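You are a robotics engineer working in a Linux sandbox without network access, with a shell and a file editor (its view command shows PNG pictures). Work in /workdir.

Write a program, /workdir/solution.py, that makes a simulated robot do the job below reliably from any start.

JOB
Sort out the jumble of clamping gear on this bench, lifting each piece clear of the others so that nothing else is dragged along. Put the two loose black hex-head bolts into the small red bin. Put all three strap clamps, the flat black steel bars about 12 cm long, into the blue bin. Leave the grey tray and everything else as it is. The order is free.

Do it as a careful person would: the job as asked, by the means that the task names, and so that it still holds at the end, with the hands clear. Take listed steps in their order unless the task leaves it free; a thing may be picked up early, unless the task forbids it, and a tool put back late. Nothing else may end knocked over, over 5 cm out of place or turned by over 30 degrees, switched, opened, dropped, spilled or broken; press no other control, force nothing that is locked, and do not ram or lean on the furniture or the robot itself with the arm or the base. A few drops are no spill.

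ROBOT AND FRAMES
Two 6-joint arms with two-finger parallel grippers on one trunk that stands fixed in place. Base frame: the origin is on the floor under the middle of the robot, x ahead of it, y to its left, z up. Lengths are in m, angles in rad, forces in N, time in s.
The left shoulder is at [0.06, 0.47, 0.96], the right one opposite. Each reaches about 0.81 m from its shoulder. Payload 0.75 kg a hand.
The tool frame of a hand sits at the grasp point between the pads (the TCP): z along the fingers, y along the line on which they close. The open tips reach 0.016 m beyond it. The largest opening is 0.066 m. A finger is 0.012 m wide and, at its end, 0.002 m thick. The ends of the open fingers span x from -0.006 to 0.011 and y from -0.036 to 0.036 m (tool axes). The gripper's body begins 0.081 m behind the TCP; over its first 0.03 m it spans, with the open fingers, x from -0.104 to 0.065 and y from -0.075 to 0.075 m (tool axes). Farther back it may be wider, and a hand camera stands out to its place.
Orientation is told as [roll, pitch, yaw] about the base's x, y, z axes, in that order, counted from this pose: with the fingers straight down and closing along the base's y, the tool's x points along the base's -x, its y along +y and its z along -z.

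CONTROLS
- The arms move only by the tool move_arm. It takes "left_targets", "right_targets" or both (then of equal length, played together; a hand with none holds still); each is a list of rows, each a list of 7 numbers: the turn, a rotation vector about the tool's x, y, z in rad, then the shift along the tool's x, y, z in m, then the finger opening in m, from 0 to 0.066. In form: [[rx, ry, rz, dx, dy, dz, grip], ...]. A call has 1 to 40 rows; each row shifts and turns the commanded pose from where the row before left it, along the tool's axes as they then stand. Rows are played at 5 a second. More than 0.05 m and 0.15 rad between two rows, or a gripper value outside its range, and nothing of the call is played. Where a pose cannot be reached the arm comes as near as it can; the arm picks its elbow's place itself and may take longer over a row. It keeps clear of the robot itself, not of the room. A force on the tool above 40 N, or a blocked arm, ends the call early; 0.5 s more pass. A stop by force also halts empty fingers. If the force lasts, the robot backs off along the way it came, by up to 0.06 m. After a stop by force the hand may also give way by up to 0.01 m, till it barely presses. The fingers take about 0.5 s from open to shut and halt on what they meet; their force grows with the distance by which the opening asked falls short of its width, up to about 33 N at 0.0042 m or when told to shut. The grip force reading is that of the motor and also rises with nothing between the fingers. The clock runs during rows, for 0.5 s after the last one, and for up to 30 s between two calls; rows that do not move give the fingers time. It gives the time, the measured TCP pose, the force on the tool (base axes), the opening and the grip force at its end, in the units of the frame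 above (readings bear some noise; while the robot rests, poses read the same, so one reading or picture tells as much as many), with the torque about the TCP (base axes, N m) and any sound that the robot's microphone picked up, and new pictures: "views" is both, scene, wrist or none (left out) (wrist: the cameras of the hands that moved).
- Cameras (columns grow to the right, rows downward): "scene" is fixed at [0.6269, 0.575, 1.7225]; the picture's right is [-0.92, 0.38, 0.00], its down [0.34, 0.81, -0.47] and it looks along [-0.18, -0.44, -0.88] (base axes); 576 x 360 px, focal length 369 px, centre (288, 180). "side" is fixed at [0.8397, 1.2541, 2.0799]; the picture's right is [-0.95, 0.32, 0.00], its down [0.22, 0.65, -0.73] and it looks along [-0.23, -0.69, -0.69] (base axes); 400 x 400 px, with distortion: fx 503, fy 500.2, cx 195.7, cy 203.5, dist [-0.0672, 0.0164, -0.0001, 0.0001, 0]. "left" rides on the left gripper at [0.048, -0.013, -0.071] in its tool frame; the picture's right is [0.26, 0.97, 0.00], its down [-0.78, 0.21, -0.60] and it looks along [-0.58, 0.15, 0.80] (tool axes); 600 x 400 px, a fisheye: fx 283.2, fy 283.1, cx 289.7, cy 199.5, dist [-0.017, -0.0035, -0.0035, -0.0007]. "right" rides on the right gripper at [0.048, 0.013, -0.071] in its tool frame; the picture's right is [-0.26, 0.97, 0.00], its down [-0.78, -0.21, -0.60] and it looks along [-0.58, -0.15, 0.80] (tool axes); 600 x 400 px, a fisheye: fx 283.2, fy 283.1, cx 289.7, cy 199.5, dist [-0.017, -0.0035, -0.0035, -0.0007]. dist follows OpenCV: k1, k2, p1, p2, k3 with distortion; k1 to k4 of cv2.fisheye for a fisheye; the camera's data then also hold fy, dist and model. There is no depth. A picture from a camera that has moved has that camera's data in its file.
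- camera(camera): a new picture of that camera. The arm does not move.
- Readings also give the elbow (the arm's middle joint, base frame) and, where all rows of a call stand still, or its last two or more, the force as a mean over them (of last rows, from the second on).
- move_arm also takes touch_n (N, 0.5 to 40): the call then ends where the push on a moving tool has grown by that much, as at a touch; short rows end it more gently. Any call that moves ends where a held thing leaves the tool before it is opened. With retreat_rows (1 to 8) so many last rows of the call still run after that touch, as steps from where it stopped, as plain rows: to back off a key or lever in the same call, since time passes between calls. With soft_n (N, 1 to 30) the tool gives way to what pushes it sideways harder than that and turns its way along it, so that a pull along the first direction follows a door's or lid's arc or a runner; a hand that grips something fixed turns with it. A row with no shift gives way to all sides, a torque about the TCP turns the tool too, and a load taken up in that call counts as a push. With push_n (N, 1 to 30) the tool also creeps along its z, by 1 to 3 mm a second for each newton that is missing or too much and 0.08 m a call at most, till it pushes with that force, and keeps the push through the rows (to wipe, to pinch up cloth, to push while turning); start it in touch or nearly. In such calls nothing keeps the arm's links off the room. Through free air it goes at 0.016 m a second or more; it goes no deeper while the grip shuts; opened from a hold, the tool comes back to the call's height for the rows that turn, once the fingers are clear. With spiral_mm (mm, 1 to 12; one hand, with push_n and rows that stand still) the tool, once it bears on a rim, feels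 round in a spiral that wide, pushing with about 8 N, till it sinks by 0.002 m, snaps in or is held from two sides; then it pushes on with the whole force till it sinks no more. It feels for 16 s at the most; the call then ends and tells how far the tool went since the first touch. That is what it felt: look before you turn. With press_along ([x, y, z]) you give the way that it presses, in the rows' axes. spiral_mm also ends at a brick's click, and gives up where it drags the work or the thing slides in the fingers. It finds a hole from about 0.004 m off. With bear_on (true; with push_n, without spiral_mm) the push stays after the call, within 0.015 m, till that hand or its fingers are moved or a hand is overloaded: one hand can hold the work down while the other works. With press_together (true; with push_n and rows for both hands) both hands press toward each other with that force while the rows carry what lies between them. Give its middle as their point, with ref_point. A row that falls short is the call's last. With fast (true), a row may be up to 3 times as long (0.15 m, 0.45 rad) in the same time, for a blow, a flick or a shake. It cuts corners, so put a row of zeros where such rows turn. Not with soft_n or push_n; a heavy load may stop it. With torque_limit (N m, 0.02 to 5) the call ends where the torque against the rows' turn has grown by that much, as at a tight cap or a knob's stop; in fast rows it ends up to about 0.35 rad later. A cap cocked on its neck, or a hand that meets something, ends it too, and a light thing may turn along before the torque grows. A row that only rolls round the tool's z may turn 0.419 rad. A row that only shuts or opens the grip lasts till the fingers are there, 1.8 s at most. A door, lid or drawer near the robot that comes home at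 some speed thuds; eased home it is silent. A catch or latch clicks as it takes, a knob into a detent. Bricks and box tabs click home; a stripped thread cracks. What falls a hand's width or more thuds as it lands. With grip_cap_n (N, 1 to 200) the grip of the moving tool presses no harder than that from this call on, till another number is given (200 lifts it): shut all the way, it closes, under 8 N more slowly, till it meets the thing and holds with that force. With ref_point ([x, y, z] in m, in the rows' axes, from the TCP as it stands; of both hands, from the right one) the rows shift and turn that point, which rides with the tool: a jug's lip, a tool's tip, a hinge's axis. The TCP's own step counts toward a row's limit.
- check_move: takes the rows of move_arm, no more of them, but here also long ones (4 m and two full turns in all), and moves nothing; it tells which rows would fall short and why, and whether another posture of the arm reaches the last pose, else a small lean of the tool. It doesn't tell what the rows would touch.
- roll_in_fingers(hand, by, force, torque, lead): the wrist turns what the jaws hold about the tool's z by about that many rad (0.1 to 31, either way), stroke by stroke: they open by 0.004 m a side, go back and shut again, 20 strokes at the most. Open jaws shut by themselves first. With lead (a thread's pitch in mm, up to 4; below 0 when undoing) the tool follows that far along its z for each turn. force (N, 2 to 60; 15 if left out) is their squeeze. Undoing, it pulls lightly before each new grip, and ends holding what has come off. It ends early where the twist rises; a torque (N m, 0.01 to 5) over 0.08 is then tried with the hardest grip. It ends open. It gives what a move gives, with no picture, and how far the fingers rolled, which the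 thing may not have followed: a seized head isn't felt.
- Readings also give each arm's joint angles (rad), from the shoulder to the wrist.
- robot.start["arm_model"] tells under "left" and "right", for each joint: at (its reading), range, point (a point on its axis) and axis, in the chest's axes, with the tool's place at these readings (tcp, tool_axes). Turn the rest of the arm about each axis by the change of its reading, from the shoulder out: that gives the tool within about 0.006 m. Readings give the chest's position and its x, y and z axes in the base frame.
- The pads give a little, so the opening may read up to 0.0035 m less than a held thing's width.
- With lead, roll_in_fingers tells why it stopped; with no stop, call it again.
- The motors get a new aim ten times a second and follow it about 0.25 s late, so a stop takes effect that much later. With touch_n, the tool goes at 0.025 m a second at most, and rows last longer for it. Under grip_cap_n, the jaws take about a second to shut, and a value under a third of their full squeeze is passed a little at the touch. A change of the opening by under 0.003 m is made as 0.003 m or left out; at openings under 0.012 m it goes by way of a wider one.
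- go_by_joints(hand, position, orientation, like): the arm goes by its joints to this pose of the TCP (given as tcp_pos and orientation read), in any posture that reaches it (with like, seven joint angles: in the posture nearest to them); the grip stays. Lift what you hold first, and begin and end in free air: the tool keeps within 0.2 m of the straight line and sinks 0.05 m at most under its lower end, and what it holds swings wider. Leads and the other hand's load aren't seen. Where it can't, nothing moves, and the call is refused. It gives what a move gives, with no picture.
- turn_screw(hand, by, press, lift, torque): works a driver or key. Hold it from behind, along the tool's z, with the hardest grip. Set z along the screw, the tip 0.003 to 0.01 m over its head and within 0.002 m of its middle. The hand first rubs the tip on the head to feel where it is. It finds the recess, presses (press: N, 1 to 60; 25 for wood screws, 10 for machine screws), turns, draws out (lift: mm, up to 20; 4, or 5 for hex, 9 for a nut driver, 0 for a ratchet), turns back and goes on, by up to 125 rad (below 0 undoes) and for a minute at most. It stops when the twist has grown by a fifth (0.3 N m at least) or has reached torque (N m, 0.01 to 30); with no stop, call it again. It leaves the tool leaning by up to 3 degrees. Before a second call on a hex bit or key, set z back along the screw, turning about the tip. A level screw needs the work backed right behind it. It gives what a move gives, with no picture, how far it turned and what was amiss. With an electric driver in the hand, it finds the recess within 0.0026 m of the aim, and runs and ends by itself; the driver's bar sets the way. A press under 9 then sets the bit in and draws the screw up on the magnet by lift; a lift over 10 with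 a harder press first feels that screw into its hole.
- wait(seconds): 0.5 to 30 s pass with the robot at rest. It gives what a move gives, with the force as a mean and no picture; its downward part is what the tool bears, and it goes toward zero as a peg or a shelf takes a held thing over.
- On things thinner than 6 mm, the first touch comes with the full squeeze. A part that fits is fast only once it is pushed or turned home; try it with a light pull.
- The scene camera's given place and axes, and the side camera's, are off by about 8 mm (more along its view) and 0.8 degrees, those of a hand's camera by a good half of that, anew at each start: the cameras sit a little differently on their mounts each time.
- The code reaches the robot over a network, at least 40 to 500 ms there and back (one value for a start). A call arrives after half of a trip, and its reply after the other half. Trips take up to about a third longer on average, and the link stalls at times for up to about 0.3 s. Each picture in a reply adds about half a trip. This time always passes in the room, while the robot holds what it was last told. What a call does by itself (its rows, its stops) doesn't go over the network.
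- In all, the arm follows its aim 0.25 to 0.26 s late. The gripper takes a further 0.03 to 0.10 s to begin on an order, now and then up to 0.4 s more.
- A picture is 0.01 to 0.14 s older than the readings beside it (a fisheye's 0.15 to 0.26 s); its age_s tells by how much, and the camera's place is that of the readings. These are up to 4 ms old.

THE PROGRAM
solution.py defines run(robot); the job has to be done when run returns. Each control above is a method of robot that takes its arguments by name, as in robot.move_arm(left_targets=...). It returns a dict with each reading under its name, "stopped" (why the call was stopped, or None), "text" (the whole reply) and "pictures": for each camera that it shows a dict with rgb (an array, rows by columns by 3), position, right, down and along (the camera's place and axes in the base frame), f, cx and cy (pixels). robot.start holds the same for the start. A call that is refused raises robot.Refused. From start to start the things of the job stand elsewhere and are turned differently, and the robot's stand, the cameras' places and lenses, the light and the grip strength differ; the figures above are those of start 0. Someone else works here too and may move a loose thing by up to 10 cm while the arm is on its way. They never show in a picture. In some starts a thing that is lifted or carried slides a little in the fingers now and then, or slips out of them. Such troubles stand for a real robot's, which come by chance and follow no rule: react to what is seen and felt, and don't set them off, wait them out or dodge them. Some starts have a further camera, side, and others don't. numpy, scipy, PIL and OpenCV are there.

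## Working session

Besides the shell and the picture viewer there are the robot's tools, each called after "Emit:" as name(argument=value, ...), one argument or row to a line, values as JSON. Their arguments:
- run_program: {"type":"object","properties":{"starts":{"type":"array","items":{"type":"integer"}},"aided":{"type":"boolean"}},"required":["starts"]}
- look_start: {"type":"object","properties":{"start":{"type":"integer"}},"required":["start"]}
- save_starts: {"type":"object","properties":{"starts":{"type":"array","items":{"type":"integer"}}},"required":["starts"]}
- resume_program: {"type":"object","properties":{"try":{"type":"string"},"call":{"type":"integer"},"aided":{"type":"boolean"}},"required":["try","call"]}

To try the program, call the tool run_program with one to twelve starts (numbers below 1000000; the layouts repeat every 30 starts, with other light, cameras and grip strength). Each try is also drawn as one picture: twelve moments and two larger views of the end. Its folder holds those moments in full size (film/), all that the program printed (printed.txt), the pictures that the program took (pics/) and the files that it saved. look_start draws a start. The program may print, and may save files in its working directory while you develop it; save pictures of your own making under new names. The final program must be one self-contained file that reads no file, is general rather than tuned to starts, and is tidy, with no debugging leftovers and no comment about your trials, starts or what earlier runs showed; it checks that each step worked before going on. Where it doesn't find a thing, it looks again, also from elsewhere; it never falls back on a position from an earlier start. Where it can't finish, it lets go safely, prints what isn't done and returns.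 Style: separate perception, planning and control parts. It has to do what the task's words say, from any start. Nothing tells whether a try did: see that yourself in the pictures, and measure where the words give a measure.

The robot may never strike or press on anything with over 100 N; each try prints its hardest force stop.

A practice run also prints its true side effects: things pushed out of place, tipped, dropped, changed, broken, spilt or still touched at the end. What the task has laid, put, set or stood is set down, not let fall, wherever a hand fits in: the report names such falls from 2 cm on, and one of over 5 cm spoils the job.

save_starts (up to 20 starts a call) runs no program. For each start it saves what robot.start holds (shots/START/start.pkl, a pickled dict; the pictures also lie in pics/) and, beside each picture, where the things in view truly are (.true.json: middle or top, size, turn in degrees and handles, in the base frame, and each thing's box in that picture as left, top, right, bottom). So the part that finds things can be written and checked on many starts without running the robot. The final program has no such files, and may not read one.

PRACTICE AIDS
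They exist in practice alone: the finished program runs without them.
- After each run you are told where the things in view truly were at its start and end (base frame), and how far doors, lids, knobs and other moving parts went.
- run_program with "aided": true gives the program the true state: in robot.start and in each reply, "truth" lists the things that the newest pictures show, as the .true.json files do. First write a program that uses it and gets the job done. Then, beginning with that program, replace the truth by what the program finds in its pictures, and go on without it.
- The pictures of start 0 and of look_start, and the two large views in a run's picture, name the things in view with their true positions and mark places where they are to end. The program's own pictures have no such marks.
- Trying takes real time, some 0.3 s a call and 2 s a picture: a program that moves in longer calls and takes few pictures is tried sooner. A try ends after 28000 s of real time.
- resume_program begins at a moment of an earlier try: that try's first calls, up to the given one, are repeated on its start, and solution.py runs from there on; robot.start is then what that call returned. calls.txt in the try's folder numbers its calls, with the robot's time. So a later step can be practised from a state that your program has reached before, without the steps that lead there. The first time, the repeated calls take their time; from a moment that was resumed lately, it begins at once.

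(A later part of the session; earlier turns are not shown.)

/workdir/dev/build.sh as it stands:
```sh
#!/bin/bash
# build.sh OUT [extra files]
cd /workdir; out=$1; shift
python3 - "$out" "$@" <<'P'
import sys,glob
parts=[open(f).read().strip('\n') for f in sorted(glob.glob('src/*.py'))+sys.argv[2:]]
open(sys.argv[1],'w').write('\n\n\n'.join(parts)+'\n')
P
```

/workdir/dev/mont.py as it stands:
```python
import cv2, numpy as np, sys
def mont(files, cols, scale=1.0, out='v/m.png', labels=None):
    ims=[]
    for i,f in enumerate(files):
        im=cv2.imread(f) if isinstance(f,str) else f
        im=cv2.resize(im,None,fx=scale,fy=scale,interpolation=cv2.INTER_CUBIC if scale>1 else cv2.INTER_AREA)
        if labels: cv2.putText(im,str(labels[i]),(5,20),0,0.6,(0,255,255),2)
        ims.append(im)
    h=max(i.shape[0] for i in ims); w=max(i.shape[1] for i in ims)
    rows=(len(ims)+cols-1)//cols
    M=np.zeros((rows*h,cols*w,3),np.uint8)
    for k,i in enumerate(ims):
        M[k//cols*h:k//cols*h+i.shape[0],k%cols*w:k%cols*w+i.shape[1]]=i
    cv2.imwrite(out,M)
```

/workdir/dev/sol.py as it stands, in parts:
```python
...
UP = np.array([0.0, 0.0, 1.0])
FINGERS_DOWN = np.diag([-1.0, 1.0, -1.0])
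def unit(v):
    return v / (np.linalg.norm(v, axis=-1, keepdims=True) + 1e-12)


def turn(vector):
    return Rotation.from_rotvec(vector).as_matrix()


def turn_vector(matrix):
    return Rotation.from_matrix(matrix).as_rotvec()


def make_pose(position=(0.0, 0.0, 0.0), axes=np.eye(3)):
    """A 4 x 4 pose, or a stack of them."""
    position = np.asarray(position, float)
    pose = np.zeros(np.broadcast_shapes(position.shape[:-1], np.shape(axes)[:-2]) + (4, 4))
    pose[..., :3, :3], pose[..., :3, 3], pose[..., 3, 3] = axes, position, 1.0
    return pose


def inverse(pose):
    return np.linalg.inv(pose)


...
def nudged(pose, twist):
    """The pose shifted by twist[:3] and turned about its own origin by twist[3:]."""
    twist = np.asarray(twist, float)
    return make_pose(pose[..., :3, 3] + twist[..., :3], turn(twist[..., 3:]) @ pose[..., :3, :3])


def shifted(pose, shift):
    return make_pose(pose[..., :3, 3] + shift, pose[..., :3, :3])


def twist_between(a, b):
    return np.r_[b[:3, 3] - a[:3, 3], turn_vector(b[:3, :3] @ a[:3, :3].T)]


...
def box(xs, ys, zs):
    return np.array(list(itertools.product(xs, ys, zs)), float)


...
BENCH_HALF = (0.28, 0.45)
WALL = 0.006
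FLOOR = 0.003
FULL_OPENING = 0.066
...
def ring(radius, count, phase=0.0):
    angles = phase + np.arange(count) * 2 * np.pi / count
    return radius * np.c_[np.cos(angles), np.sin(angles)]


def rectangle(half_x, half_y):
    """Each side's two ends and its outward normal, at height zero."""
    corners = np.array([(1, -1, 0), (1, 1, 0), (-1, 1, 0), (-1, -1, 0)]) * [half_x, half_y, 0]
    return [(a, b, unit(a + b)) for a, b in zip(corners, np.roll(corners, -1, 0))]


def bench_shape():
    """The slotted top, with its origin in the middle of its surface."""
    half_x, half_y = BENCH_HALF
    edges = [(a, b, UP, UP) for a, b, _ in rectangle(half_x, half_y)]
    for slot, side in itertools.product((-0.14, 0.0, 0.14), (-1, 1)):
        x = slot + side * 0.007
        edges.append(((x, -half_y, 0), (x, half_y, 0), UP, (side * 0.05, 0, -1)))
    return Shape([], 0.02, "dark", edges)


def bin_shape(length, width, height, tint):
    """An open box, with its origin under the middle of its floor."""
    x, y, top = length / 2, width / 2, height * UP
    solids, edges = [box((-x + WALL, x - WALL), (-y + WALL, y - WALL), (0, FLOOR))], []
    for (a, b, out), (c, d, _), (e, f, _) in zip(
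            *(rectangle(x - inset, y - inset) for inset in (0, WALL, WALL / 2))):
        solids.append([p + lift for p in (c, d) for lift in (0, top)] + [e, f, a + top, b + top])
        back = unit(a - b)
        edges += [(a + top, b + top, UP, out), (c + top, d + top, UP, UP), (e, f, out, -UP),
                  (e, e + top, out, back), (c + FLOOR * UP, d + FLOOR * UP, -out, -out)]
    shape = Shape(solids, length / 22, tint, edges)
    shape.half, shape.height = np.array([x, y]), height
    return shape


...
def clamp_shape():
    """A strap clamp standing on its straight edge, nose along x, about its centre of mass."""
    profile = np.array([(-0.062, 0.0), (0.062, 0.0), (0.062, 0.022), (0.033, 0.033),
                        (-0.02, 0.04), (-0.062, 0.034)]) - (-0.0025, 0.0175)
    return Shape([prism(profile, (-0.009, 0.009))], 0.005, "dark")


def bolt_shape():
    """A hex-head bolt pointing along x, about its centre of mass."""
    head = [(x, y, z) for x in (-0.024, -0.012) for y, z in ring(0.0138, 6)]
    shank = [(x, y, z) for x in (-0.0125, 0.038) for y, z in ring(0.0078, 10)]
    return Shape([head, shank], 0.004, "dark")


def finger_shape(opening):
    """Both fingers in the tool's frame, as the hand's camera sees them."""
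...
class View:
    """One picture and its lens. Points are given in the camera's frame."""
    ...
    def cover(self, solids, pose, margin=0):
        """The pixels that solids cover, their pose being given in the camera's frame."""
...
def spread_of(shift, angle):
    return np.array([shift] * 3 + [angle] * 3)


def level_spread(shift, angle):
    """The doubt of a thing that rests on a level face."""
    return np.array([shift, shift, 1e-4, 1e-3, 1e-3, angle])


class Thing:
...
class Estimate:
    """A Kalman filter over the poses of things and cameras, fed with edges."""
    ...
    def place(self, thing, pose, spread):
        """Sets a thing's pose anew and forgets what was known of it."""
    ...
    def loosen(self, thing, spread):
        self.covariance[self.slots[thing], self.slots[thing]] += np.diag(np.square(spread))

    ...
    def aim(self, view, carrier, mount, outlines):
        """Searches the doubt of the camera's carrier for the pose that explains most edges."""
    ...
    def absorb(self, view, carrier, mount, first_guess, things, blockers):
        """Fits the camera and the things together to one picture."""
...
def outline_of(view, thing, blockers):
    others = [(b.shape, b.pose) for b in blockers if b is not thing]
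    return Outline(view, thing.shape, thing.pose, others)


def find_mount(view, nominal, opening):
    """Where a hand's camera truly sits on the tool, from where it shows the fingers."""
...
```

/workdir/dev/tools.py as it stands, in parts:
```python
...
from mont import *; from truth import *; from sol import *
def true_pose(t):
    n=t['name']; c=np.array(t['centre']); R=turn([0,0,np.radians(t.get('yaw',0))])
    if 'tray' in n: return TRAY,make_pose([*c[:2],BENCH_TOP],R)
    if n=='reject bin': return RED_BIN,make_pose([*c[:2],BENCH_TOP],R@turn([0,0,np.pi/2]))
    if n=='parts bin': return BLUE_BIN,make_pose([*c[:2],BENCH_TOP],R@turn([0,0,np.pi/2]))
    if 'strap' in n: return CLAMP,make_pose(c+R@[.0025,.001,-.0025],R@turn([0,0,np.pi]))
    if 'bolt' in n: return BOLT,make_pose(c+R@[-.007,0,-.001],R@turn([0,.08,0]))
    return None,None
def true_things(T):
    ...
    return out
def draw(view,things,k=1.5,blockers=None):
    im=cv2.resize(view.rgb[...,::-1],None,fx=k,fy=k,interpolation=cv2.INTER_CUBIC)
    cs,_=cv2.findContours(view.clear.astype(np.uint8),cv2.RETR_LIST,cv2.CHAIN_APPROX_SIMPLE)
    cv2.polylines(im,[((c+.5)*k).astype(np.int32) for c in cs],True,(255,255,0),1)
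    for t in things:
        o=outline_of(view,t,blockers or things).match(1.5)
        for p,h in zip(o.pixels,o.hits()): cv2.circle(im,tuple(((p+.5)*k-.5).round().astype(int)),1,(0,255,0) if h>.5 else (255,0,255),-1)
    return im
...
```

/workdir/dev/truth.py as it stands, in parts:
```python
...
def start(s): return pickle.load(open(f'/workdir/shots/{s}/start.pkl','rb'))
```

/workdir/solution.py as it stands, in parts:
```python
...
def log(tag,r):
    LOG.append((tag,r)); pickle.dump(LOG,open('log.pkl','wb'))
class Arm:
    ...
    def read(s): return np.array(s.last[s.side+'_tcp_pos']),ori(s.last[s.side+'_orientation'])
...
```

View /workdir/v/a.png

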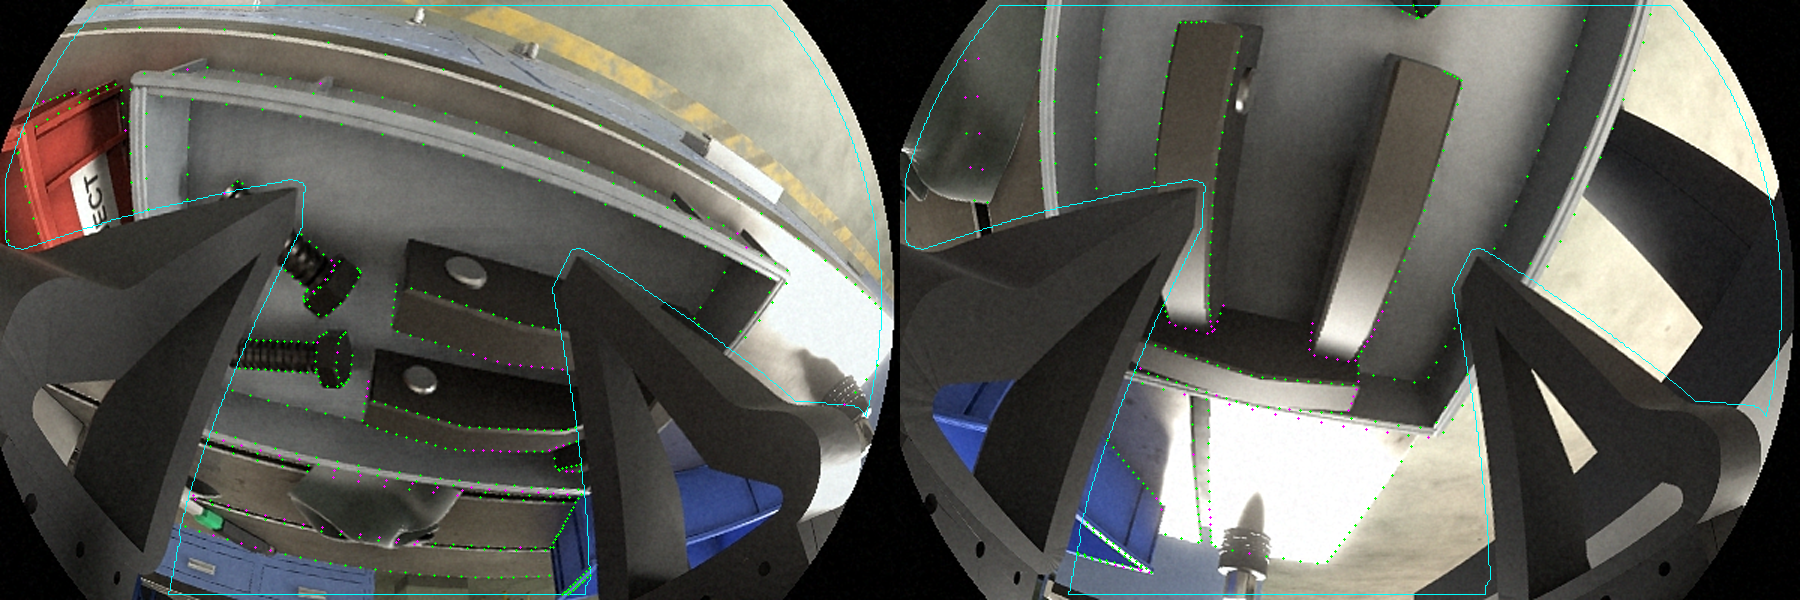

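```bash
cd /workdir; python3 - <<'E'
s=open('src/20_models.py').read()
s=s.replace("WALL = 0.006\nFLOOR = 0.003","WALL = 0.0034  # from a bin's outline to its inner face\nLIP = 0.0038  # how far its rim stands out\nFLOOR = 0.0035")
a=s.index("    x, y, top = length / 2"); b=s.index("        back = unit(a - b)")
s=s[:a]+'''    x, y, top = length / 2, width / 2, height * UP
    solids, edges = [box((-x + WALL, x - WALL), (-y + WALL, y - WALL), (-0.002, 0.001))], []
    for (a, b, out), (c, d, _), (e, f, _) in zip(
            *(rectangle(x - inset, y - inset) for inset in (-LIP, WALL, 0.001))):
        solids.append([c, d, e, f] + [corner + top for corner in (a, b, c, d)])
'''+s[b:]
s=s.replace("side * 0.007","side * 0.0057").replace("(-0.009, 0.009))]","(-0.01, 0.01))]")
s=s.replace("(0.062, 0.022), (0.033, 0.033),\n                        (-0.02, 0.04)","(0.062, 0.0222), (0.0335, 0.0338),\n                        (-0.0195, 0.0396)")
s=s.replace("(-0.024, -0.012) for y, z in ring(0.0138, 6)","(-0.023, -0.013) for y, z in ring(0.0134, 6)").replace("(-0.0125, 0.038) for y, z in ring(0.0078, 10)","(-0.0135, 0.037) for y, z in ring(0.0075, 10)")
open('src/20_models.py','w').write(s)
E
sed -i 's/\[.0025,.001,-.0025\]/[.0025,0,-.0025]/; s/\[-.007,0,-.001\]/[-.007,0,-.0003]/' dev/tools.py
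cat > src/60_arm.py <<'E'
# --------------------------------------------------------------------------------------
# Planning: what an arm reaches
# --------------------------------------------------------------------------------------

class ArmModel:
    """Joints in order: swivel, upper arm, elbow, forearm roll, wrist bend, tool roll."""

    def __init__(self, start, side):
        model = start["arm_model"][side]
        points = np.array(model["point"])
        shoulder, elbow, wrist = points[[1, 3, 5]]
        self.shoulder = shoulder + start["chest position"]
        self.upper, self.fore, self.hand = (
            np.linalg.norm(v) for v in (elbow - shoulder, wrist - elbow, model["tcp"] - wrist))
        ahead = np.cross(model["axis"][1], UP)
        crank = np.arctan2((elbow - shoulder) @ ahead, (elbow - shoulder) @ UP) - model["at"][1]
        self.limits = np.delete(np.array(model["range"]), 2, axis=0)
        self.limits[1] += crank
        self.limits[2] = 0.1, self.limits[2, 1] - crank
        self.limits[4, 0] = 0.2  # a straight wrist would make both rolls swing

    def joints(self, poses):
        """The joint angles for tool poses, with the elbow up. Out of reach, it is straight."""
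        wrist = poses[..., :3, 3] - self.hand * poses[..., :3, 2] - self.shoulder
        swivel = np.arctan2(wrist[..., 1], wrist[..., 0])
        cosine = ((wrist ** 2).sum(-1) - self.upper ** 2 - self.fore ** 2) / (2 * self.upper * self.fore)
        elbow = np.arccos(np.clip(cosine, -1, 1))
        upper = (np.arctan2(np.hypot(wrist[..., 0], wrist[..., 1]), wrist[..., 2])
                 - np.arctan2(self.fore * np.sin(elbow), self.upper + self.fore * np.cos(elbow)))
        r = np.swapaxes(self.forearm_axes(swivel, upper + elbow), -1, -2) @ poses[..., :3, :3]
        return np.stack([swivel, upper, elbow, np.arctan2(r[..., 1, 2], r[..., 0, 2]),
                         np.arccos(np.clip(r[..., 2, 2], -1, 1)),
                         np.arctan2(r[..., 2, 1], -r[..., 2, 0])], -1)

    @staticmethod
    def forearm_axes(swivel, slope):
        return turn(np.multiply.outer(swivel, UP)) @ turn(np.multiply.outer(slope, (0, 1.0, 0)))

    def elbow_and_wrist(self, joints):
        swivel, upper, elbow = joints[..., 0], joints[..., 1], joints[..., 2]
        middle = self.shoulder + self.upper * self.forearm_axes(swivel, upper)[..., 2]
        return middle, middle + self.fore * self.forearm_axes(swivel, upper + elbow)[..., 2]

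    def tool_pose(self, joints):
        axes = (self.forearm_axes(joints[..., 0], joints[..., 1] + joints[..., 2])
                @ Rotation.from_euler("ZYZ", joints[..., 3:]).as_matrix())
        return make_pose(self.elbow_and_wrist(joints)[1] + self.hand * axes[..., 2], axes)

    def leeway(self, joints):
        """The angle that is left to the nearest end of a joint's range."""
        return np.minimum(joints - self.limits[:, 0], self.limits[:, 1] - joints).min(-1)
E
cat > dev/exp2.py <<'E'
import pickle
LOG=[]
def read_pose(r,side): return make_pose(r[side+'_tcp_pos'],Rotation.from_euler('xyz',r[side+'_orientation']).as_matrix()@FINGERS_DOWN)
class H:
    def __init__(s,robot,side,E,things):
        s.robot,s.side,s.E,s.things=robot,side,E,things; s.last=d=robot.start; s.arm=ArmModel(d,side)
        s.read=s.cmd=read_pose(d,side); s.body=Thing(side); v=View(d['pictures'][side]); s.grip=.066
        s.mount,q=find_mount(v,inverse(s.read)@v.given_pose,.0659); E.place(s.body,s.read,spread_of(.006,.05)); s.see(v)
    def see(s,v):
        s.E.loosen(s.body,spread_of(.002,.01)); v.clear=v.lens_area&~v.cover(finger_shape(s.last[s.side+'_gripper_width']).solids,inverse(s.mount),4); v.pose=s.body.pose@s.mount
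        g=s.E.aim(v,s.body,s.mount,[outline_of(v,t,s.things) for t in s.things]); s.E.absorb(v,s.body,s.mount,g,s.things,s.things)
        tw=twist_between(s.read,s.body.pose); print('   look',s.body.pose[:3,3].round(4),(tw[:3]*1e3).round(1),np.degrees(tw[3:]).round(1))
    def look(s,name=None):
        r=s.robot.camera(camera=s.side); LOG.append(('look',r)); s.see(View(r['pictures'][s.side]))
        if name:
            t=min((t for t in r['truth'] if name in t['name']),key=lambda t:np.linalg.norm(t['centre']-s.body.pose[:3,3])); print('   truth',t['centre'],t['yaw'],t['tilt'],t['foot_top_z'])
    def play(s,target,step=.015,hold=1,grip=None,tag='',**kw):
        if grip is not None: s.grip=grip
        tw=twist_between(s.cmd,target); n=int(max(1,np.ceil(np.linalg.norm(tw[:3])/step),np.ceil(np.linalg.norm(tw[3:])/.1)))
        P=nudged(s.cmd,np.linspace(0,1,n+1)[:,None]*tw); D=inverse(P[:-1])@P[1:]
        rows=[[*map(float,turn_vector(d[:3,:3])),*map(float,d[:3,3]),s.grip] for d in D]+[[0]*6+[s.grip]]*hold
        q=s.arm.joints(P)
        s.last=r=s.robot.move_arm(**{s.side+'_targets':rows},**kw); LOG.append((tag,r)); s.cmd=target
        new=read_pose(r,s.side); s.body.pose=nudged(new,twist_between(s.read,s.body.pose)); s.read=new
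        I=lambda v:(v*1e3).round().astype(int)
        print(tag,'dq',I(q[-1]-q[0]),'e',I(s.arm.joints(new)-q[-1]),'mm',I(twist_between(target,new)[:3]),'F',np.round(r[s.side+'_contact_force']),'w',r[s.side+'_gripper_width'],r[s.side+'_grasp_force'],r['stopped'] or '',[l for l in r['text'].split('\n') if not l.startswith(('t:','left_','right_','chest','left joints','right joints'))] or '')
        if r['stopped']: s.cmd=new
    def go(s,true,**kw): s.play(nudged(true,-twist_between(s.read,s.body.pose)),**kw)
    def fix(s,true,**kw): s.play(nudged(s.cmd,twist_between(s.body.pose,true)),**kw)
    def by(s,d,**kw): s.play(shifted(s.cmd,d),**kw)
def tool(p,yaw,pitch=0,roll=0): return make_pose(p,turn([0,0,yaw])@FINGERS_DOWN@turn([0,pitch,0])@turn([roll,0,0]))
def run(robot):
    things=true_things(robot.start['truth']); E=Estimate()
    for t in things: E.place(t,t.pose,level_spread(.0003,.002))
    L=H(robot,'left',E,things); R=H(robot,'right',E,things)
    print(robot.check_move(left_targets=[[0,0,0,0,0,.01,.066]])['text'])
    R.go(tool([.33,-.3,.93],0))
    L.go(tool([.425,.04,.88],-np.pi/2,-.35),step=.02); L.look()
    for d in [(0,0,-.02),(0,0,.005),(0,0,.005),(0,0,.005),(0,0,.005),(.005,0,0),(.005,0,0),(.005,0,0),(-.02,0,0),(0,.02,0),(0,-.02,0),(.005,0,0)]: L.by(d)
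    L.look()
    G=tool([.425,.0215,.796],-np.pi/2,-.35)@make_pose([-.0035,0,-.012])
    L.go(G@make_pose([0,0,-.04]),grip=.045); L.look(); L.fix(G@make_pose([0,0,-.03])); L.look(); L.fix(G,step=.007); L.look('strap')
    A=min(things,key=lambda t:np.linalg.norm(t.pose[:3,3]-G[:3,3])); things.remove(A)
    L.by([0,0,0],grip=0,hold=3,tag='close'); L.look('strap')
    for i in range(3): L.by([0,0,.025],step=.007,tag='lift'); L.look('strap')
    print(robot.wait(seconds=3)['text'][:150]); L.look('strap')
    for d in [(0,0,.03),(0,0,-.02),(0,0,.02),(0,.03,0),(0,-.03,0)]: L.by(d,tag='load')
    L.look('strap')
    L.fix(shifted(G,[0,0,.02]),tag='lower'); L.look('strap')
    for i in range(7): L.by([0,0,-.006],tag='down')
    L.look('strap'); L.by([0,0,0],grip=.045,hold=3,tag='open'); L.look('strap'); L.by([0,0,.08]); L.look('strap')
    L.go(tool([.40,.28,.95],0),step=.02)
    yaw=np.radians(60); G=tool([.425+.0035,-.085+.006,.789],yaw,-.1)@make_pose([-.0035,0,-.012])
    R.go(G@make_pose([0,0,-.08]),step=.02,grip=.04); R.look(); R.fix(G@make_pose([0,0,-.03])); R.look(); R.fix(G,step=.007); R.look('bolt')
    A=min(things,key=lambda t:np.linalg.norm(t.pose[:3,3]-G[:3,3])); things.remove(A)
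    R.by([0,0,0],grip=0,hold=3,tag='close'); R.look('bolt')
    R.by([0,0,.06],step=.007,tag='lift'); R.look('bolt')
    R.by([0,0,-.08],step=.005,tag='touch',touch_n=5); R.look('bolt')
    R.by([0,0,0],grip=.04,hold=3,tag='open'); R.by([0,0,.08]); R.look('bolt')
    pickle.dump(LOG,open('log.pkl','wb'))
E
python3 - <<'E'
s=open('/workdir/dev/tools.py').read(); open('/workdir/dev/truthmodels.py','w').write(s[s.index('def true_pose'):s.index('def draw')])
E
dev/build.sh solution.py dev/truthmodels.py dev/exp2.py; dev/build.sh dev/sol.py; cd dev; python3 -c "
from tools import *
d=start(0)
for s in ('left','right'):
    a=ArmModel(d,s); p=read_pose(d,s); q=a.joints(p); print(q.round(3),d[s+'_joint angles'],np.abs(a.tool_pose(q)-p).max(),a.limits.round(2).tolist(),a.elbow_and_wrist(q)[0],d[s+'_elbow'])
"
```

```text
[-0.882  0.36   1.251  0.002  1.54  -0.882] [0.881, 0.164, 0.0, 1.447, 0.0, 1.541, 0.881] 2.220446049250313e-16 [[-3.05, 3.05], [-1.62, 1.42], [0.1, 2.91], [-3.05, 3.05], [0.2, 2.2], [-3.05, 3.05]] [0.12839265 0.38677768 1.24614831] [0.129, 0.3869, 1.246]
[8.950e-01 4.310e-01 1.154e+00 1.000e-03 1.570e+00 8.950e-01] [0.895, 0.234, 0.0, 1.351, 0.002, 1.569, 0.894] 2.220446049250313e-16 [[-3.05, 3.05], [-1.62, 1.42], [0.1, 2.91], [-3.05, 3.05], [0.2, 2.2], [-3.05, 3.05]] [ 0.13977137 -0.37036218  1.23779435] [0.1402, -0.371, 1.2379]
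```

Emit:
run_program(
  starts=[0],
  aided=true,
)

```text
start 0: the program ran to its end; ended at 84 s after 69 calls; force stops 1, the hardest at 40 N; side effects: none; picture: runs/004_start0/film.png
truly, at the start (base frame, m): long hex bolt middle [0.425, -0.085, 0.791], turned -120.0 degrees; reject bin middle [0.435, -0.23, 0.806], turned -171.0 degrees; long hex bolt middle [0.488, -0.08, 0.791], turned -70.0 degrees; strap clamp middle [0.474, 0.097, 0.799], turned 180.0 degrees; parts bin middle [0.64, 0.284, 0.812], turned -160.0 degrees; strap clamp middle [0.425, 0.024, 0.799], turned -90.0 degrees; strap clamp middle [0.488, 0.024, 0.799], turned -90.0 degrees; report tray middle [0.455, -0.01, 0.793], turned -90.0 degrees; first bench front tapping arm elbow middle [0.559, -0.105, 1.24], turned to -0.0 degrees (shut -64.0, open 236.0); first bench front tapping arm gas spring rod middle [0.504, -0.016, 1.283], turned to -0.0 degrees (shut -80.0, open 80.0); first bench front tapping arm lower bar middle [0.343, 0.0, 1.335], turned to -0.0 degrees (shut 9.0, open -56.0); empty tap holder middle [0.445, 0.39, 0.813], turned 180.0 degrees; empty tap holder middle [0.04, 0.149, 1.273], turned -180.0 degrees; first bench front tapping arm gas spring middle [0.413, 0.029, 1.385], slid to -0.0 (shut -0.12, open 0.12); first bench front tapping arm housing middle [0.707, 0.145, 1.095], turned to 0.0 degrees (shut -110.0, open 110.0); first bench front tapping arm chuck middle [0.04, 0.149, 1.31], turned to -0.0 degrees (shut 0.0, open 360.0)
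truly, at the end (base frame, m): long hex bolt middle [0.415, -0.076, 0.791], turned -130.0 degrees; reject bin middle [0.478, -0.258, 0.806], turned -172.0 degrees; long hex bolt middle [0.475, -0.056, 0.791], turned -74.0 degrees; strap clamp middle [0.474, 0.124, 0.799], turned 173.0 degrees; parts bin middle [0.64, 0.284, 0.812], turned -160.0 degrees; strap clamp middle [0.411, 0.028, 0.799], turned -108.0 degrees; strap clamp middle [0.483, 0.047, 0.799], turned -94.0 degrees; report tray middle [0.447, 0.016, 0.793], turned -94.0 degrees; empty tap holder middle [0.445, 0.39, 0.813], turned 180.0 degrees; shop rag middle [0.667, -0.001, 0.787], its own corners [[0.715, 0.032, 0.777], [0.635, -0.011, 0.777], [0.57, -0.04, 0.777], [0.742, -0.05, 0.777]], 49% lying open; shop rag middle [0.667, -0.209, 0.789], its own corners [[0.706, -0.14, 0.787], [0.62, -0.192, 0.777], [0.695, -0.28, 0.777], [0.611, -0.197, 0.777]], 40% lying open; first bench front tapping arm housing middle [0.707, 0.145, 1.095], turned to 0.0 degrees (shut -110.0, open 110.0); first bench front tapping arm elbow middle [0.559, -0.105, 1.24], turned to -0.0 degrees (shut -64.0, open 236.0); setting block middle [0.675, -0.34, 0.802], turned -132.0 degrees; adjustable wrench middle [0.787, -0.177, 0.784], turned -140.0 degrees; first bench front tapping arm gas spring rod middle [0.504, -0.016, 1.283], turned to -0.0 degrees (shut -80.0, open 80.0)
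truly, parts that move: first bench front tapping arm elbow turns from -64 (shut) to 236 (open) degrees: -0 at the start, -0 to -0 on the way, -0 at the end; first bench front tapping arm gas spring rod turns from -80 (shut) to 80 (open) degrees: -0 at the start, -0 to -0 on the way, -0 at the end; first bench front tapping arm lower bar turns from 9 (shut) to -56 (open) degrees: -0 at the start, -0 to -0 on the way, -0 at the end; first bench front tapping arm gas spring slides from -120 (shut) to 120 (open) mm: -0 at the start, -0 to -0 on the way, -0 at the end; first bench front tapping arm housing turns from -110 (shut) to 110 (open) degrees: 0 at the start, 0 to 0 on the way, 0 at the end; first bench front tapping arm chuck turns from 0 (shut) to 360 (open) degrees: -0 at the start, -0 to -0 on the way, -0 at the end; first bench right drawer slides from 0 (shut) to 380 (open) mm: 0 at the start, 0 to 0 on the way, 0 at the end; first bench left drawer slides from 0 (shut) to 380 (open) mm: 0 at the start, 0 to 0 on the way, 0 at the end
e hardest at 40 N']
   look [0.4205 0.0218 0.8492] [-0.8 -5.4 -0.7] [ 1.  -1.4  0.4]
   truth [0.426, 0.018, 0.799] -91.0 0 [0.779, 0.819]
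 dq [  303  -552   560   307   233 -1412] e [  2  12   5 -14 -12  11] mm [ 0 -2 -6] F [14. -8. -2.] w 0.0448 0.1  ['stops so far: 1, the hardest at 40 N']
 dq [ 263  651 -797   26   21 -779] e [-2  0 10  3 -7 -1] mm [-1 -1 -3] F [-15. -16.  -1.] w 0.04 0.0  ['stops so far: 1, the hardest at 40 N']
   look [ 0.4246 -0.0843  0.8766] [ 6.8 -1.  -2.1] [-4.6 -3.4  4.2]
 dq [   7   66   43   -6 -131   23] e [ -3   5 -20   1  13  -1] mm [3 1 3] F [3. 3. 6.] w 0.04 0.0  ['stops so far: 1, the hardest at 40 N']
   look [ 0.4325 -0.0778  0.8348] [ 7.5 -2.  -4.3] [-4.7 -3.4  4.5]
 dq [  5  53  24   5 -70   5] e [  0   5 -11  -3   4   1] mm [2 1 0] F [-10.  -9.   4.] w 0.04 0.2  ['stops so far: 1, the hardest at 40 N']
   look [ 0.4292 -0.0776  0.7975] [ 8.3 -2.2 -5.3] [-4.5 -3.7  4.6]
   truth [0.422, -0.068, 0.791] -150.0 0 [0.779, 0.804]
close dq [0 0 0 0 0 0] e [ -3   6 -11   0   9   2] mm [2 0 0] F [-9. -9.  3.] w 0.0148 32.5  ['stops so far: 1, the hardest at 40 N']
   look [ 0.4302 -0.0786  0.7975] [ 9.3 -2.2 -5. ] [-4.2 -3.8  4.8]
   truth [0.423, -0.073, 0.792] -119.0 1 [0.779, 0.804]
lift dq [  0 -90 -51 -11 140  22] e [ 3 55 -7  4  9 -4] mm [ -6  -2 -27] F [ -2.  -1. -11.] w 0.0148 33.5  ['stops so far: 1, the hardest at 40 N']
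   look [ 0.4243 -0.082   0.8298] [11.  -3.2 -5.7] [-4.2 -3.6  5.3]
   truth [0.416, -0.077, 0.824] -120.0 2 [0.81, 0.838]
touch dq [   0  126   58   16 -182  -29] e [  3 -72 -64 -12 188  26] mm [-5 -2 53] F [2. 2. 0.] w 0.0148 33.6 stopped in row 2 (right hand): the force on the tool changed by as much as was asked; the commanded pose now lies on the row's line, as far along as the tool got ['stops so far: 1, the hardest at 40 N', "stopped in row 2 (right hand): the force on the tool changed by as much as was asked; the commanded pose now lies on the row's line, as far along as the tool got"]
   look [ 0.4262 -0.0837  0.8315] [12.4 -5.4 -4.3] [-4.4 -3.5  6. ]
   truth [0.416, -0.076, 0.825] -120.0 2 [0.811, 0.839]
open dq [0 0 0 0 0 0] e [ 0 -1  2  0 -1  0] mm [0 0 0] F [6. 5. 0.] w 0.04 0.1  ['stops so far: 1, the hardest at 40 N']
 dq [   0  -90 -117  -10  205   28] e [ 0 26 13  3 -7 -4] mm [ -3  -2 -17] F [-1. -0. -8.] w 0.04 0.0  ['stops so far: 1, the hardest at 40 N']
   look [ 0.4228 -0.0862  0.895 ] [11.7 -6.  -3.6] [-4.3 -3.3  5.3]
   truth [0.415, -0.076, 0.791] -130.0 0 [0.779, 0.804]
```

```bash
cd /workdir; sed "s/\['stops so far.*//; s/  */ /g" runs/004_start0/printed.txt | head -82 | cut -c1-330; python3 -c "
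import sys,glob; sys.path.insert(0,'dev')
from mont import *
f=sorted(glob.glob('runs/004_start0/pics/*_left.png'))
f=[f[i] for i in (5,6,9)]
mont(f,3,1,'v/a.png',[x[-12:] for x in f])
"
```

```text
 look [0.32 0.155 1.0349] [ 2.1 -2.1 0.6] [ 0.8 -1.9 1.1]
 look [ 0.3327 -0.1402 1.0332] [ 7.1 -2.1 -0.7] [-4.4 -4.2 2.3]
every row is in reach
 dq [-381 -269 713 113 -430 -391] e [ 2 21 -9 6 2 -5] mm [ 1 2 -4] F [14. 8. -0.] w 0.0659 0.1 
 dq [ 116 491 -207 -335 -500 1841] e [ 0 -3 -5 -2 6 0] mm [ 0 -1 3] F [-11. 9. 1.] w 0.0659 0.1 
 look [0.4216 0.0386 0.8815] [-1.5 -2.7 -1. ] [ 0.8 -1.1 0.7]
 dq [ 0 26 24 -10 -47 19] e [ 0 -10 -5 0 3 1] mm [ 1 -1 7] F [ 2. -2. 5.] w 0.0659 0.1 
 dq [ 0 -7 -6 3 12 -5] e [ 0 -3 2 -4 -4 6] mm [ 0 -1 1] F [-4. 4. 1.] w 0.0659 0.1 
 dq [ 0 -7 -6 3 12 -5] e [ 0 5 5 -6 -7 7] mm [-1 0 -4] F [-4. 3. -2.] w 0.0659 0.1 
 dq [ 0 -6 -6 3 12 -5] e [ 0 10 9 -5 -6 3] mm [-2 1 -8] F [-7. 7. -4.] w 0.0659 0.1 
 dq [ 0 -6 -7 2 12 -5] e [ 0 16 9 -5 -4 4] mm [ -3 2 -11] F [-5. 6. -6.] w 0.0659 0.0 
 dq [ 7 13 -24 1 12 3] e [-2 3 9 -6 -5 2] mm [-3 0 -4] F [-12. 10. -3.] w 0.0659 0.1 
 dq [ 7 13 -24 1 12 3] e [ -1 -10 10 -7 -5 2] mm [-2 -1 3] F [-16. 15. -0.] w 0.0659 0.1 
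 dq [ 7 14 -25 1 13 2] e [ -3 -13 13 -5 -7 0] mm [-2 -1 4] F [-16. 15. -2.] w 0.0659 0.0 
 dq [-27 -53 96 -3 -49 -11] e [ 3 30 -3 -4 3 6] mm [ -1 2 -16] F [ 18. -16. -3.] w 0.0659 0.1 
 dq [ 29 -47 84 -14 -26 45] e [-4 30 -4 1 4 -3] mm [ -3 0 -15] F [ 16. -15. -3.] w 0.0659 0.1 
 dq [-29 47 -84 14 26 -45] e [ 4 -11 11 -6 -6 7] mm [0 2 3] F [-14. 16. -1.] w 0.0659 0.1 
 dq [ 7 13 -23 1 12 3] e [ -3 -14 13 -5 -6 2] mm [-3 -1 4] F [-16. 14. -1.] w 0.0659 0.0 
 look [0.4187 0.0384 0.8818] [-1.6 -3. -1.4] [ 0.9 -1.1 0.6]
 dq [ -3 50 22 -6 -83 17] e [ 0 -8 -13 1 12 -5] mm [ 2 -2 8] F [ 2. -0. 5.] w 0.0451 0.1 
 look [0.4261 0.0343 0.8545] [-2.1 -3. -1.1] [ 0.9 -1. 0.6]
 dq [ -5 32 2 -2 -27 5] e [ 3 -15 5 -3 -5 2] mm [2 0 7] F [0. 1. 5.] w 0.0451 0.0 
 look [0.4258 0.0343 0.8361] [-1.7 -3.1 -0.6] [ 0.8 -1.1 0.6]
 dq [-17 77 -48 -2 -24 -8] e [ 2 -10 4 1 6 -3] mm [0 1 4] F [-13. 14. 3.] w 0.0451 0.1 
 look [0.4229 0.0226 0.8049] [-2.1 -4.1 -1.2] [ 1. -1.2 0.6]
 truth [0.425, 0.024, 0.799] -90.0 0 [0.779, 0.819]
close dq [0 0 0 0 0 0] e [ 3 -9 2 -1 6 -1] mm [1 1 4] F [-11. 12. 4.] w 0.0196 33.5 
 look [0.4233 0.0221 0.8048] [-2.2 -4.3 -1.4] [ 1.1 -1. 0.6]
 truth [0.423, 0.024, 0.799] -90.0 0 [0.779, 0.819]
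lift dq [ 0 -40 -13 13 51 -22] e [ 0 32 4 2 2 -3] mm [ -4 5 -20] F [ -6. 6. -10.] w 0.0196 32.9 
 look [0.4185 0.0264 0.8063] [-2.1 -3.6 -1. ] [ 1.1 -0.9 0.7]
 truth [0.418, 0.028, 0.8] -90.0 2 [0.779, 0.821]
lift dq [ 0 -36 -22 12 55 -22] e [-4 64 5 2 1 -3] mm [ -8 6 -38] F [ 4. -5. -19.] w 0.0196 33.2 
 look [0.415 0.0275 0.8128] [-1.5 -3.8 -1.2] [ 1.1 -1. 0.5]
 truth [0.414, 0.03, 0.807] -90.0 4 [0.784, 0.829]
lift dq [ 0 -31 -30 11 58 -22] e [-5 94 10 -5 -2 6] mm [-12 7 -56] F [ 16. -18. -27.] w 0.0196 32.8 
 look [0.4122 0.0282 0.8195] [-1. -4.3 -1.2] [ 1.1 -1. 0.5]
 truth [0.411, 0.031, 0.813] -91.0 5 [0.79, 0.837]
t: 40.0
left_tcp_pos: [0.4138, 0.0324, 0.8232]
left_orientation: [-0.105, -0.281, -1.553]
left_contact_force: [17.6, -20.5, -23.7]
left_mean force: [1
 look [0.4121 0.0281 0.8209] [-1.1 -4.4 0.2] [ 1.1 -1.3 1. ]
 truth [0.412, 0.031, 0.816] -90.0 5 [0.792, 0.84]
load dq [ 0 -30 -49 12 75 -26] e [ -5 118 30 -9 -29 12] mm [-12 7 -76] F [ 4. -4. -1.] w 0.0196 32.7 stopped in row 4 (left hand): the force on the tool passed its limit at 40 N (the readings are from after the stop); the commanded pose is now the measured one 
load dq [ 0 30 14 -7 -42 15] e [ 0 -3 2 1 -2 1] mm [0 0 1] F [-1. 0. -0.] w 0.0196 33.2 
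load dq [ 0 -30 -14 7 42 -15] e [ -3 27 13 -7 -16 14] mm [ -5 2 -19] F [ -5. 2. -12.] w 0.0196 33.1 
load dq [ 41 -75 143 -14 -53 64] e [-12 39 -3 -5 -6 4] mm [ -8 -3 -20] F [ 18. -23. -12.] w 0.0196 32.8 
load dq [ -41 75 -143 14 53 -64] e [ 5 -4 14 0 -8 2] mm [ 1 3 -2] F [-18. 18. -4.] w 0.0196 33.0 
 look [0.412 0.0305 0.8293] [-1.4 -5.3 0. ] [ 1.6 -1.4 0.7]
 truth [0.412, 0.035, 0.822] -90.0 6 [0.798, 0.846]
lower dq [ 10 -32 84 -51 -177 91] e [-3 29 0 4 2 0] mm [ -4 3 -17] F [ 12. -11. -8.] w 0.0196 33.3 
 look [0.4196 0.0213 0.8138] [-2.1 -5.8 0.3] [ 1.5 -1.3 0.5]
 truth [0.42, 0.025, 0.806] -91.0 2 [0.784, 0.829]
down dq [ 0 9 4 -3 -13 6] e [-2 20 -5 9 10 -8] mm [ -3 2 -11] F [ 7. -7. -5.] w 0.0196 32.5 
down dq [ 0 10 4 -4 -12 6] e [-2 11 -8 12 11 -9] mm [-1 1 -4] F [ 3. -6. -2.] w 0.0196 32.7 
down dq [ 0 10 3 -4 -12 6] e [ -2 2 -10 11 12 -10] mm [0 0 1] F [0. 1. 0.] w 0.0196 32.8 
down dq [ 0 10 3 -4 -12 6] e [ -2 -3 -7 11 11 -10] mm [0 0 3] F [ 2. -2. 2.] w 0.0196 32.8 
down dq [ 0 10 2 -4 -12 6] e [-1 -9 -4 5 5 -6] mm [ 1 -1 6] F [ 4. -3. 5.] w 0.02 33.2 
down dq [ 0 11 2 -4 -11 6] e [ -1 -18 -6 6 10 -12] mm [ 2 -2 12] F [-1. 2. 9.] w 0.0196 33.0 
down dq [ 0 11 1 -4 -11 6] e [ -1 -29 -5 4 12 -13] mm [ 2 -3 18] F [-6. 8. 13.] w 0.0196 33.2 
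 look [0.4259 0.0159 0.8053] [-2.3 -5.5 -0.9] [ 1.2 -1.2 0.6]
 truth [0.426, 0.019, 0.799] -91.0 0 [0.779, 0.819]
open dq [0 0 0 0 0 0] e [ -1 -29 -6 7 14 -13] mm [ 2 -3 18] F [-1. -0. -0.] w 0.0448 0.0 
 look [0.4256 0.0151 0.8056] [-2.7 -6.5 -0.6] [ 1.1 -1.3 0.4]
 truth [0.426, 0.018, 0.799] -91.0 0 [0.779, 0.819]
 dq [ 0 -123 -56 46 167 -77] e [ -2 24 18 -4 -12 2] mm [ -5 3 -19] F [-0. 0. -9.] w 0.0448 0.1 
 look [0.4205 0.0218 0.8492] [-0.8 -5.4 -0.7] [ 1. -1.4 0.4]
 truth [0.426, 0.018, 0.799] -91.0 0 [0.779, 0.819]
 dq [ 303 -552 560 307 233 -1412] e [ 2 12 5 -14 -12 11] mm [ 0 -2 -6] F [14. -8. -2.] w 0.0448 0.1 
 dq [ 263 651 -797 26 21 -779] e [-2 0 10 3 -7 -1] mm [-1 -1 -3] F [-15. -16. -1.] w 0.04 0.0 
 look [ 0.4246 -0.0843 0.8766] [ 6.8 -1. -2.1] [-4.6 -3.4 4.2]
 dq [ 7 66 43 -6 -131 23] e [ -3 5 -20 1 13 -1] mm [3 1 3] F [3. 3. 6.] w 0.04 0.0 
 look [ 0.4325 -0.0778 0.8348] [ 7.5 -2. -4.3] [-4.7 -3.4 4.5]
 dq [ 5 53 24 5 -70 5] e [ 0 5 -11 -3 4 1] mm [2 1 0] F [-10. -9. 4.] w 0.04 0.2 
 look [ 0.4292 -0.0776 0.7975] [ 8.3 -2.2 -5.3] [-4.5 -3.7 4.6]
 truth [0.422, -0.068, 0.791] -150.0 0 [0.779, 0.804]
close dq [0 0 0 0 0 0] e [ -3 6 -11 0 9 2] mm [2 0 0] F [-9. -9. 3.] w 0.0148 32.5 
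 look [ 0.4302 -0.0786 0.7975] [ 9.3 -2.2 -5. ] [-4.2 -3.8 4.8]
 truth [0.423, -0.073, 0.792] -119.0 1 [0.779, 0.804]
lift dq [ 0 -90 -51 -11 140 22] e [ 3 55 -7 4 9 -4] mm [ -6 -2 -27] F [ -2. -1. -11.] w 0.0148 33.5 
```

View /workdir/v/a.png

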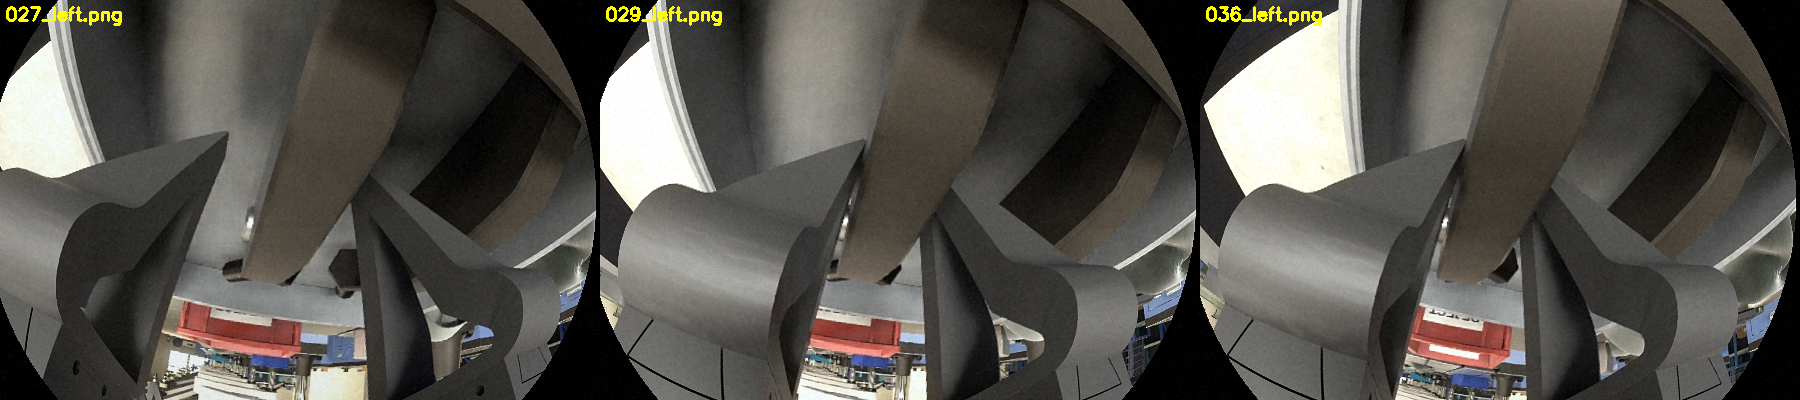

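```bash
cd /workdir
python3 - <<'E'
import pickle
L=pickle.load(open('/workdir/runs/004_start0/log.pkl','rb')); last={}
for i,(tag,r) in enumerate(L):
    for t in r['truth']:
        if t['name'] in ('report tray','reject bin'):
            k=(t['centre'],t['yaw'])
            if last.get(t['name'])!=k: print(i,tag,r.get('t'),t['name'],k); last[t['name']]=k
print([(i,r.get('t')) for i,(tag,r) in enumerate(L) if tag in('close','open')])
E
sed -n 27,31p runs/004_start0/calls.txt | cut -c1-100
cat > dev/exp3.py <<'E'
def read_pose(r,side): return make_pose(r[side+'_tcp_pos'],Rotation.from_euler('xyz',r[side+'_orientation']).as_matrix()@FINGERS_DOWN)
class J:
    def __init__(s,robot,e0,grip):
        s.robot=robot; s.arm=a=ArmModel.__new__(ArmModel); a.shoulder=np.array([.06,.47,.96]); a.upper,a.fore,a.hand=.3059,.3,.1997
        s.q=a.joints(read_pose(robot.start,'left')); s.c=s.q-np.array(e0)*1e-3; s.grip=grip; s.q0=s.q.copy()
    def path(s,segs,tag=''):
        Q=[s.c]
        for d2,d3,n in segs: Q+=[Q[-1]+np.array([0,d2,d3,0,-d2-d3,0])*1e-3*k/n for k in range(1,n+1)]
        P=s.arm.tool_pose(np.array(Q)); D=inverse(P[:-1])@P[1:]
        r=s.robot.move_arm(left_targets=[[*map(float,turn_vector(d[:3,:3])),*map(float,d[:3,3]),s.grip] for d in D],fast=bool(np.linalg.norm(D[:,:3,3],axis=1).max()>.05))
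        q=s.arm.joints(read_pose(r,'left')); I=lambda v:(v*1e3).round().astype(int)[[1,2,4]]
        print('@',tag,[tuple(map(int,x)) for x in segs],'moved',I(q-s.q),'e',I(q-Q[-1]),'q',I(q),'z',r['left_tcp_pos'][2],'F',np.round(r['left_contact_force']),(r['stopped'] or '')[:18])
        s.q=q; s.c=q if r['stopped'] else Q[-1]
    def to(s,a,b,n=6):
        s.path([((s.q0[1]-s.c[1])*1e3+a,(s.q0[2]-s.c[2])*1e3+b,n)],'   home')
def run(robot):
    j=J(robot,[3,-9,2,-1,6,-1],0.0)
    for i in range(3): j.path([(0,-30,1)])
    j.path([(0,-200,4)])
    for segs in ([(-70,0,1)],[(-100,0,1)],[(-100,0,2)],[(-130,0,2)],[(-160,0,2)],[(-160,0,4)],[(-200,300,10)],[(-200,300,5)],[(-200,300,3)],[(-200,150,5)],[(-70,0,1),(-30,60,1),(-40,-60,1),(-40,0,1)]):
        j.path(segs); j.to(0,-290)
    j.to(0,0,8)
E
dev/build.sh solution.py dev/exp3.py
```

```text
0  4.5 reject bin ([0.435, -0.23, 0.806], -171.0)
0  4.5 report tray ([0.455, -0.01, 0.793], -90.0)
28 lift 36.0 report tray ([0.455, -0.008, 0.793], -90.0)
33 load 44.1 report tray ([0.454, -0.007, 0.793], -91.0)
34 load 45.3 report tray ([0.448, 0.016, 0.793], -94.0)
52  68.8 reject bin ([0.478, -0.258, 0.806], -172.0)
60 lift 78.2 report tray ([0.447, 0.016, 0.793], -94.0)
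[(22, 29.7), (47, 58.3), (58, 75.2), (64, 81.6)]
27 32.0 s camera
28 34.0 s move_arm
29 34.1 s camera
30 36.0 s move_arm
31 36.1 s camera
```

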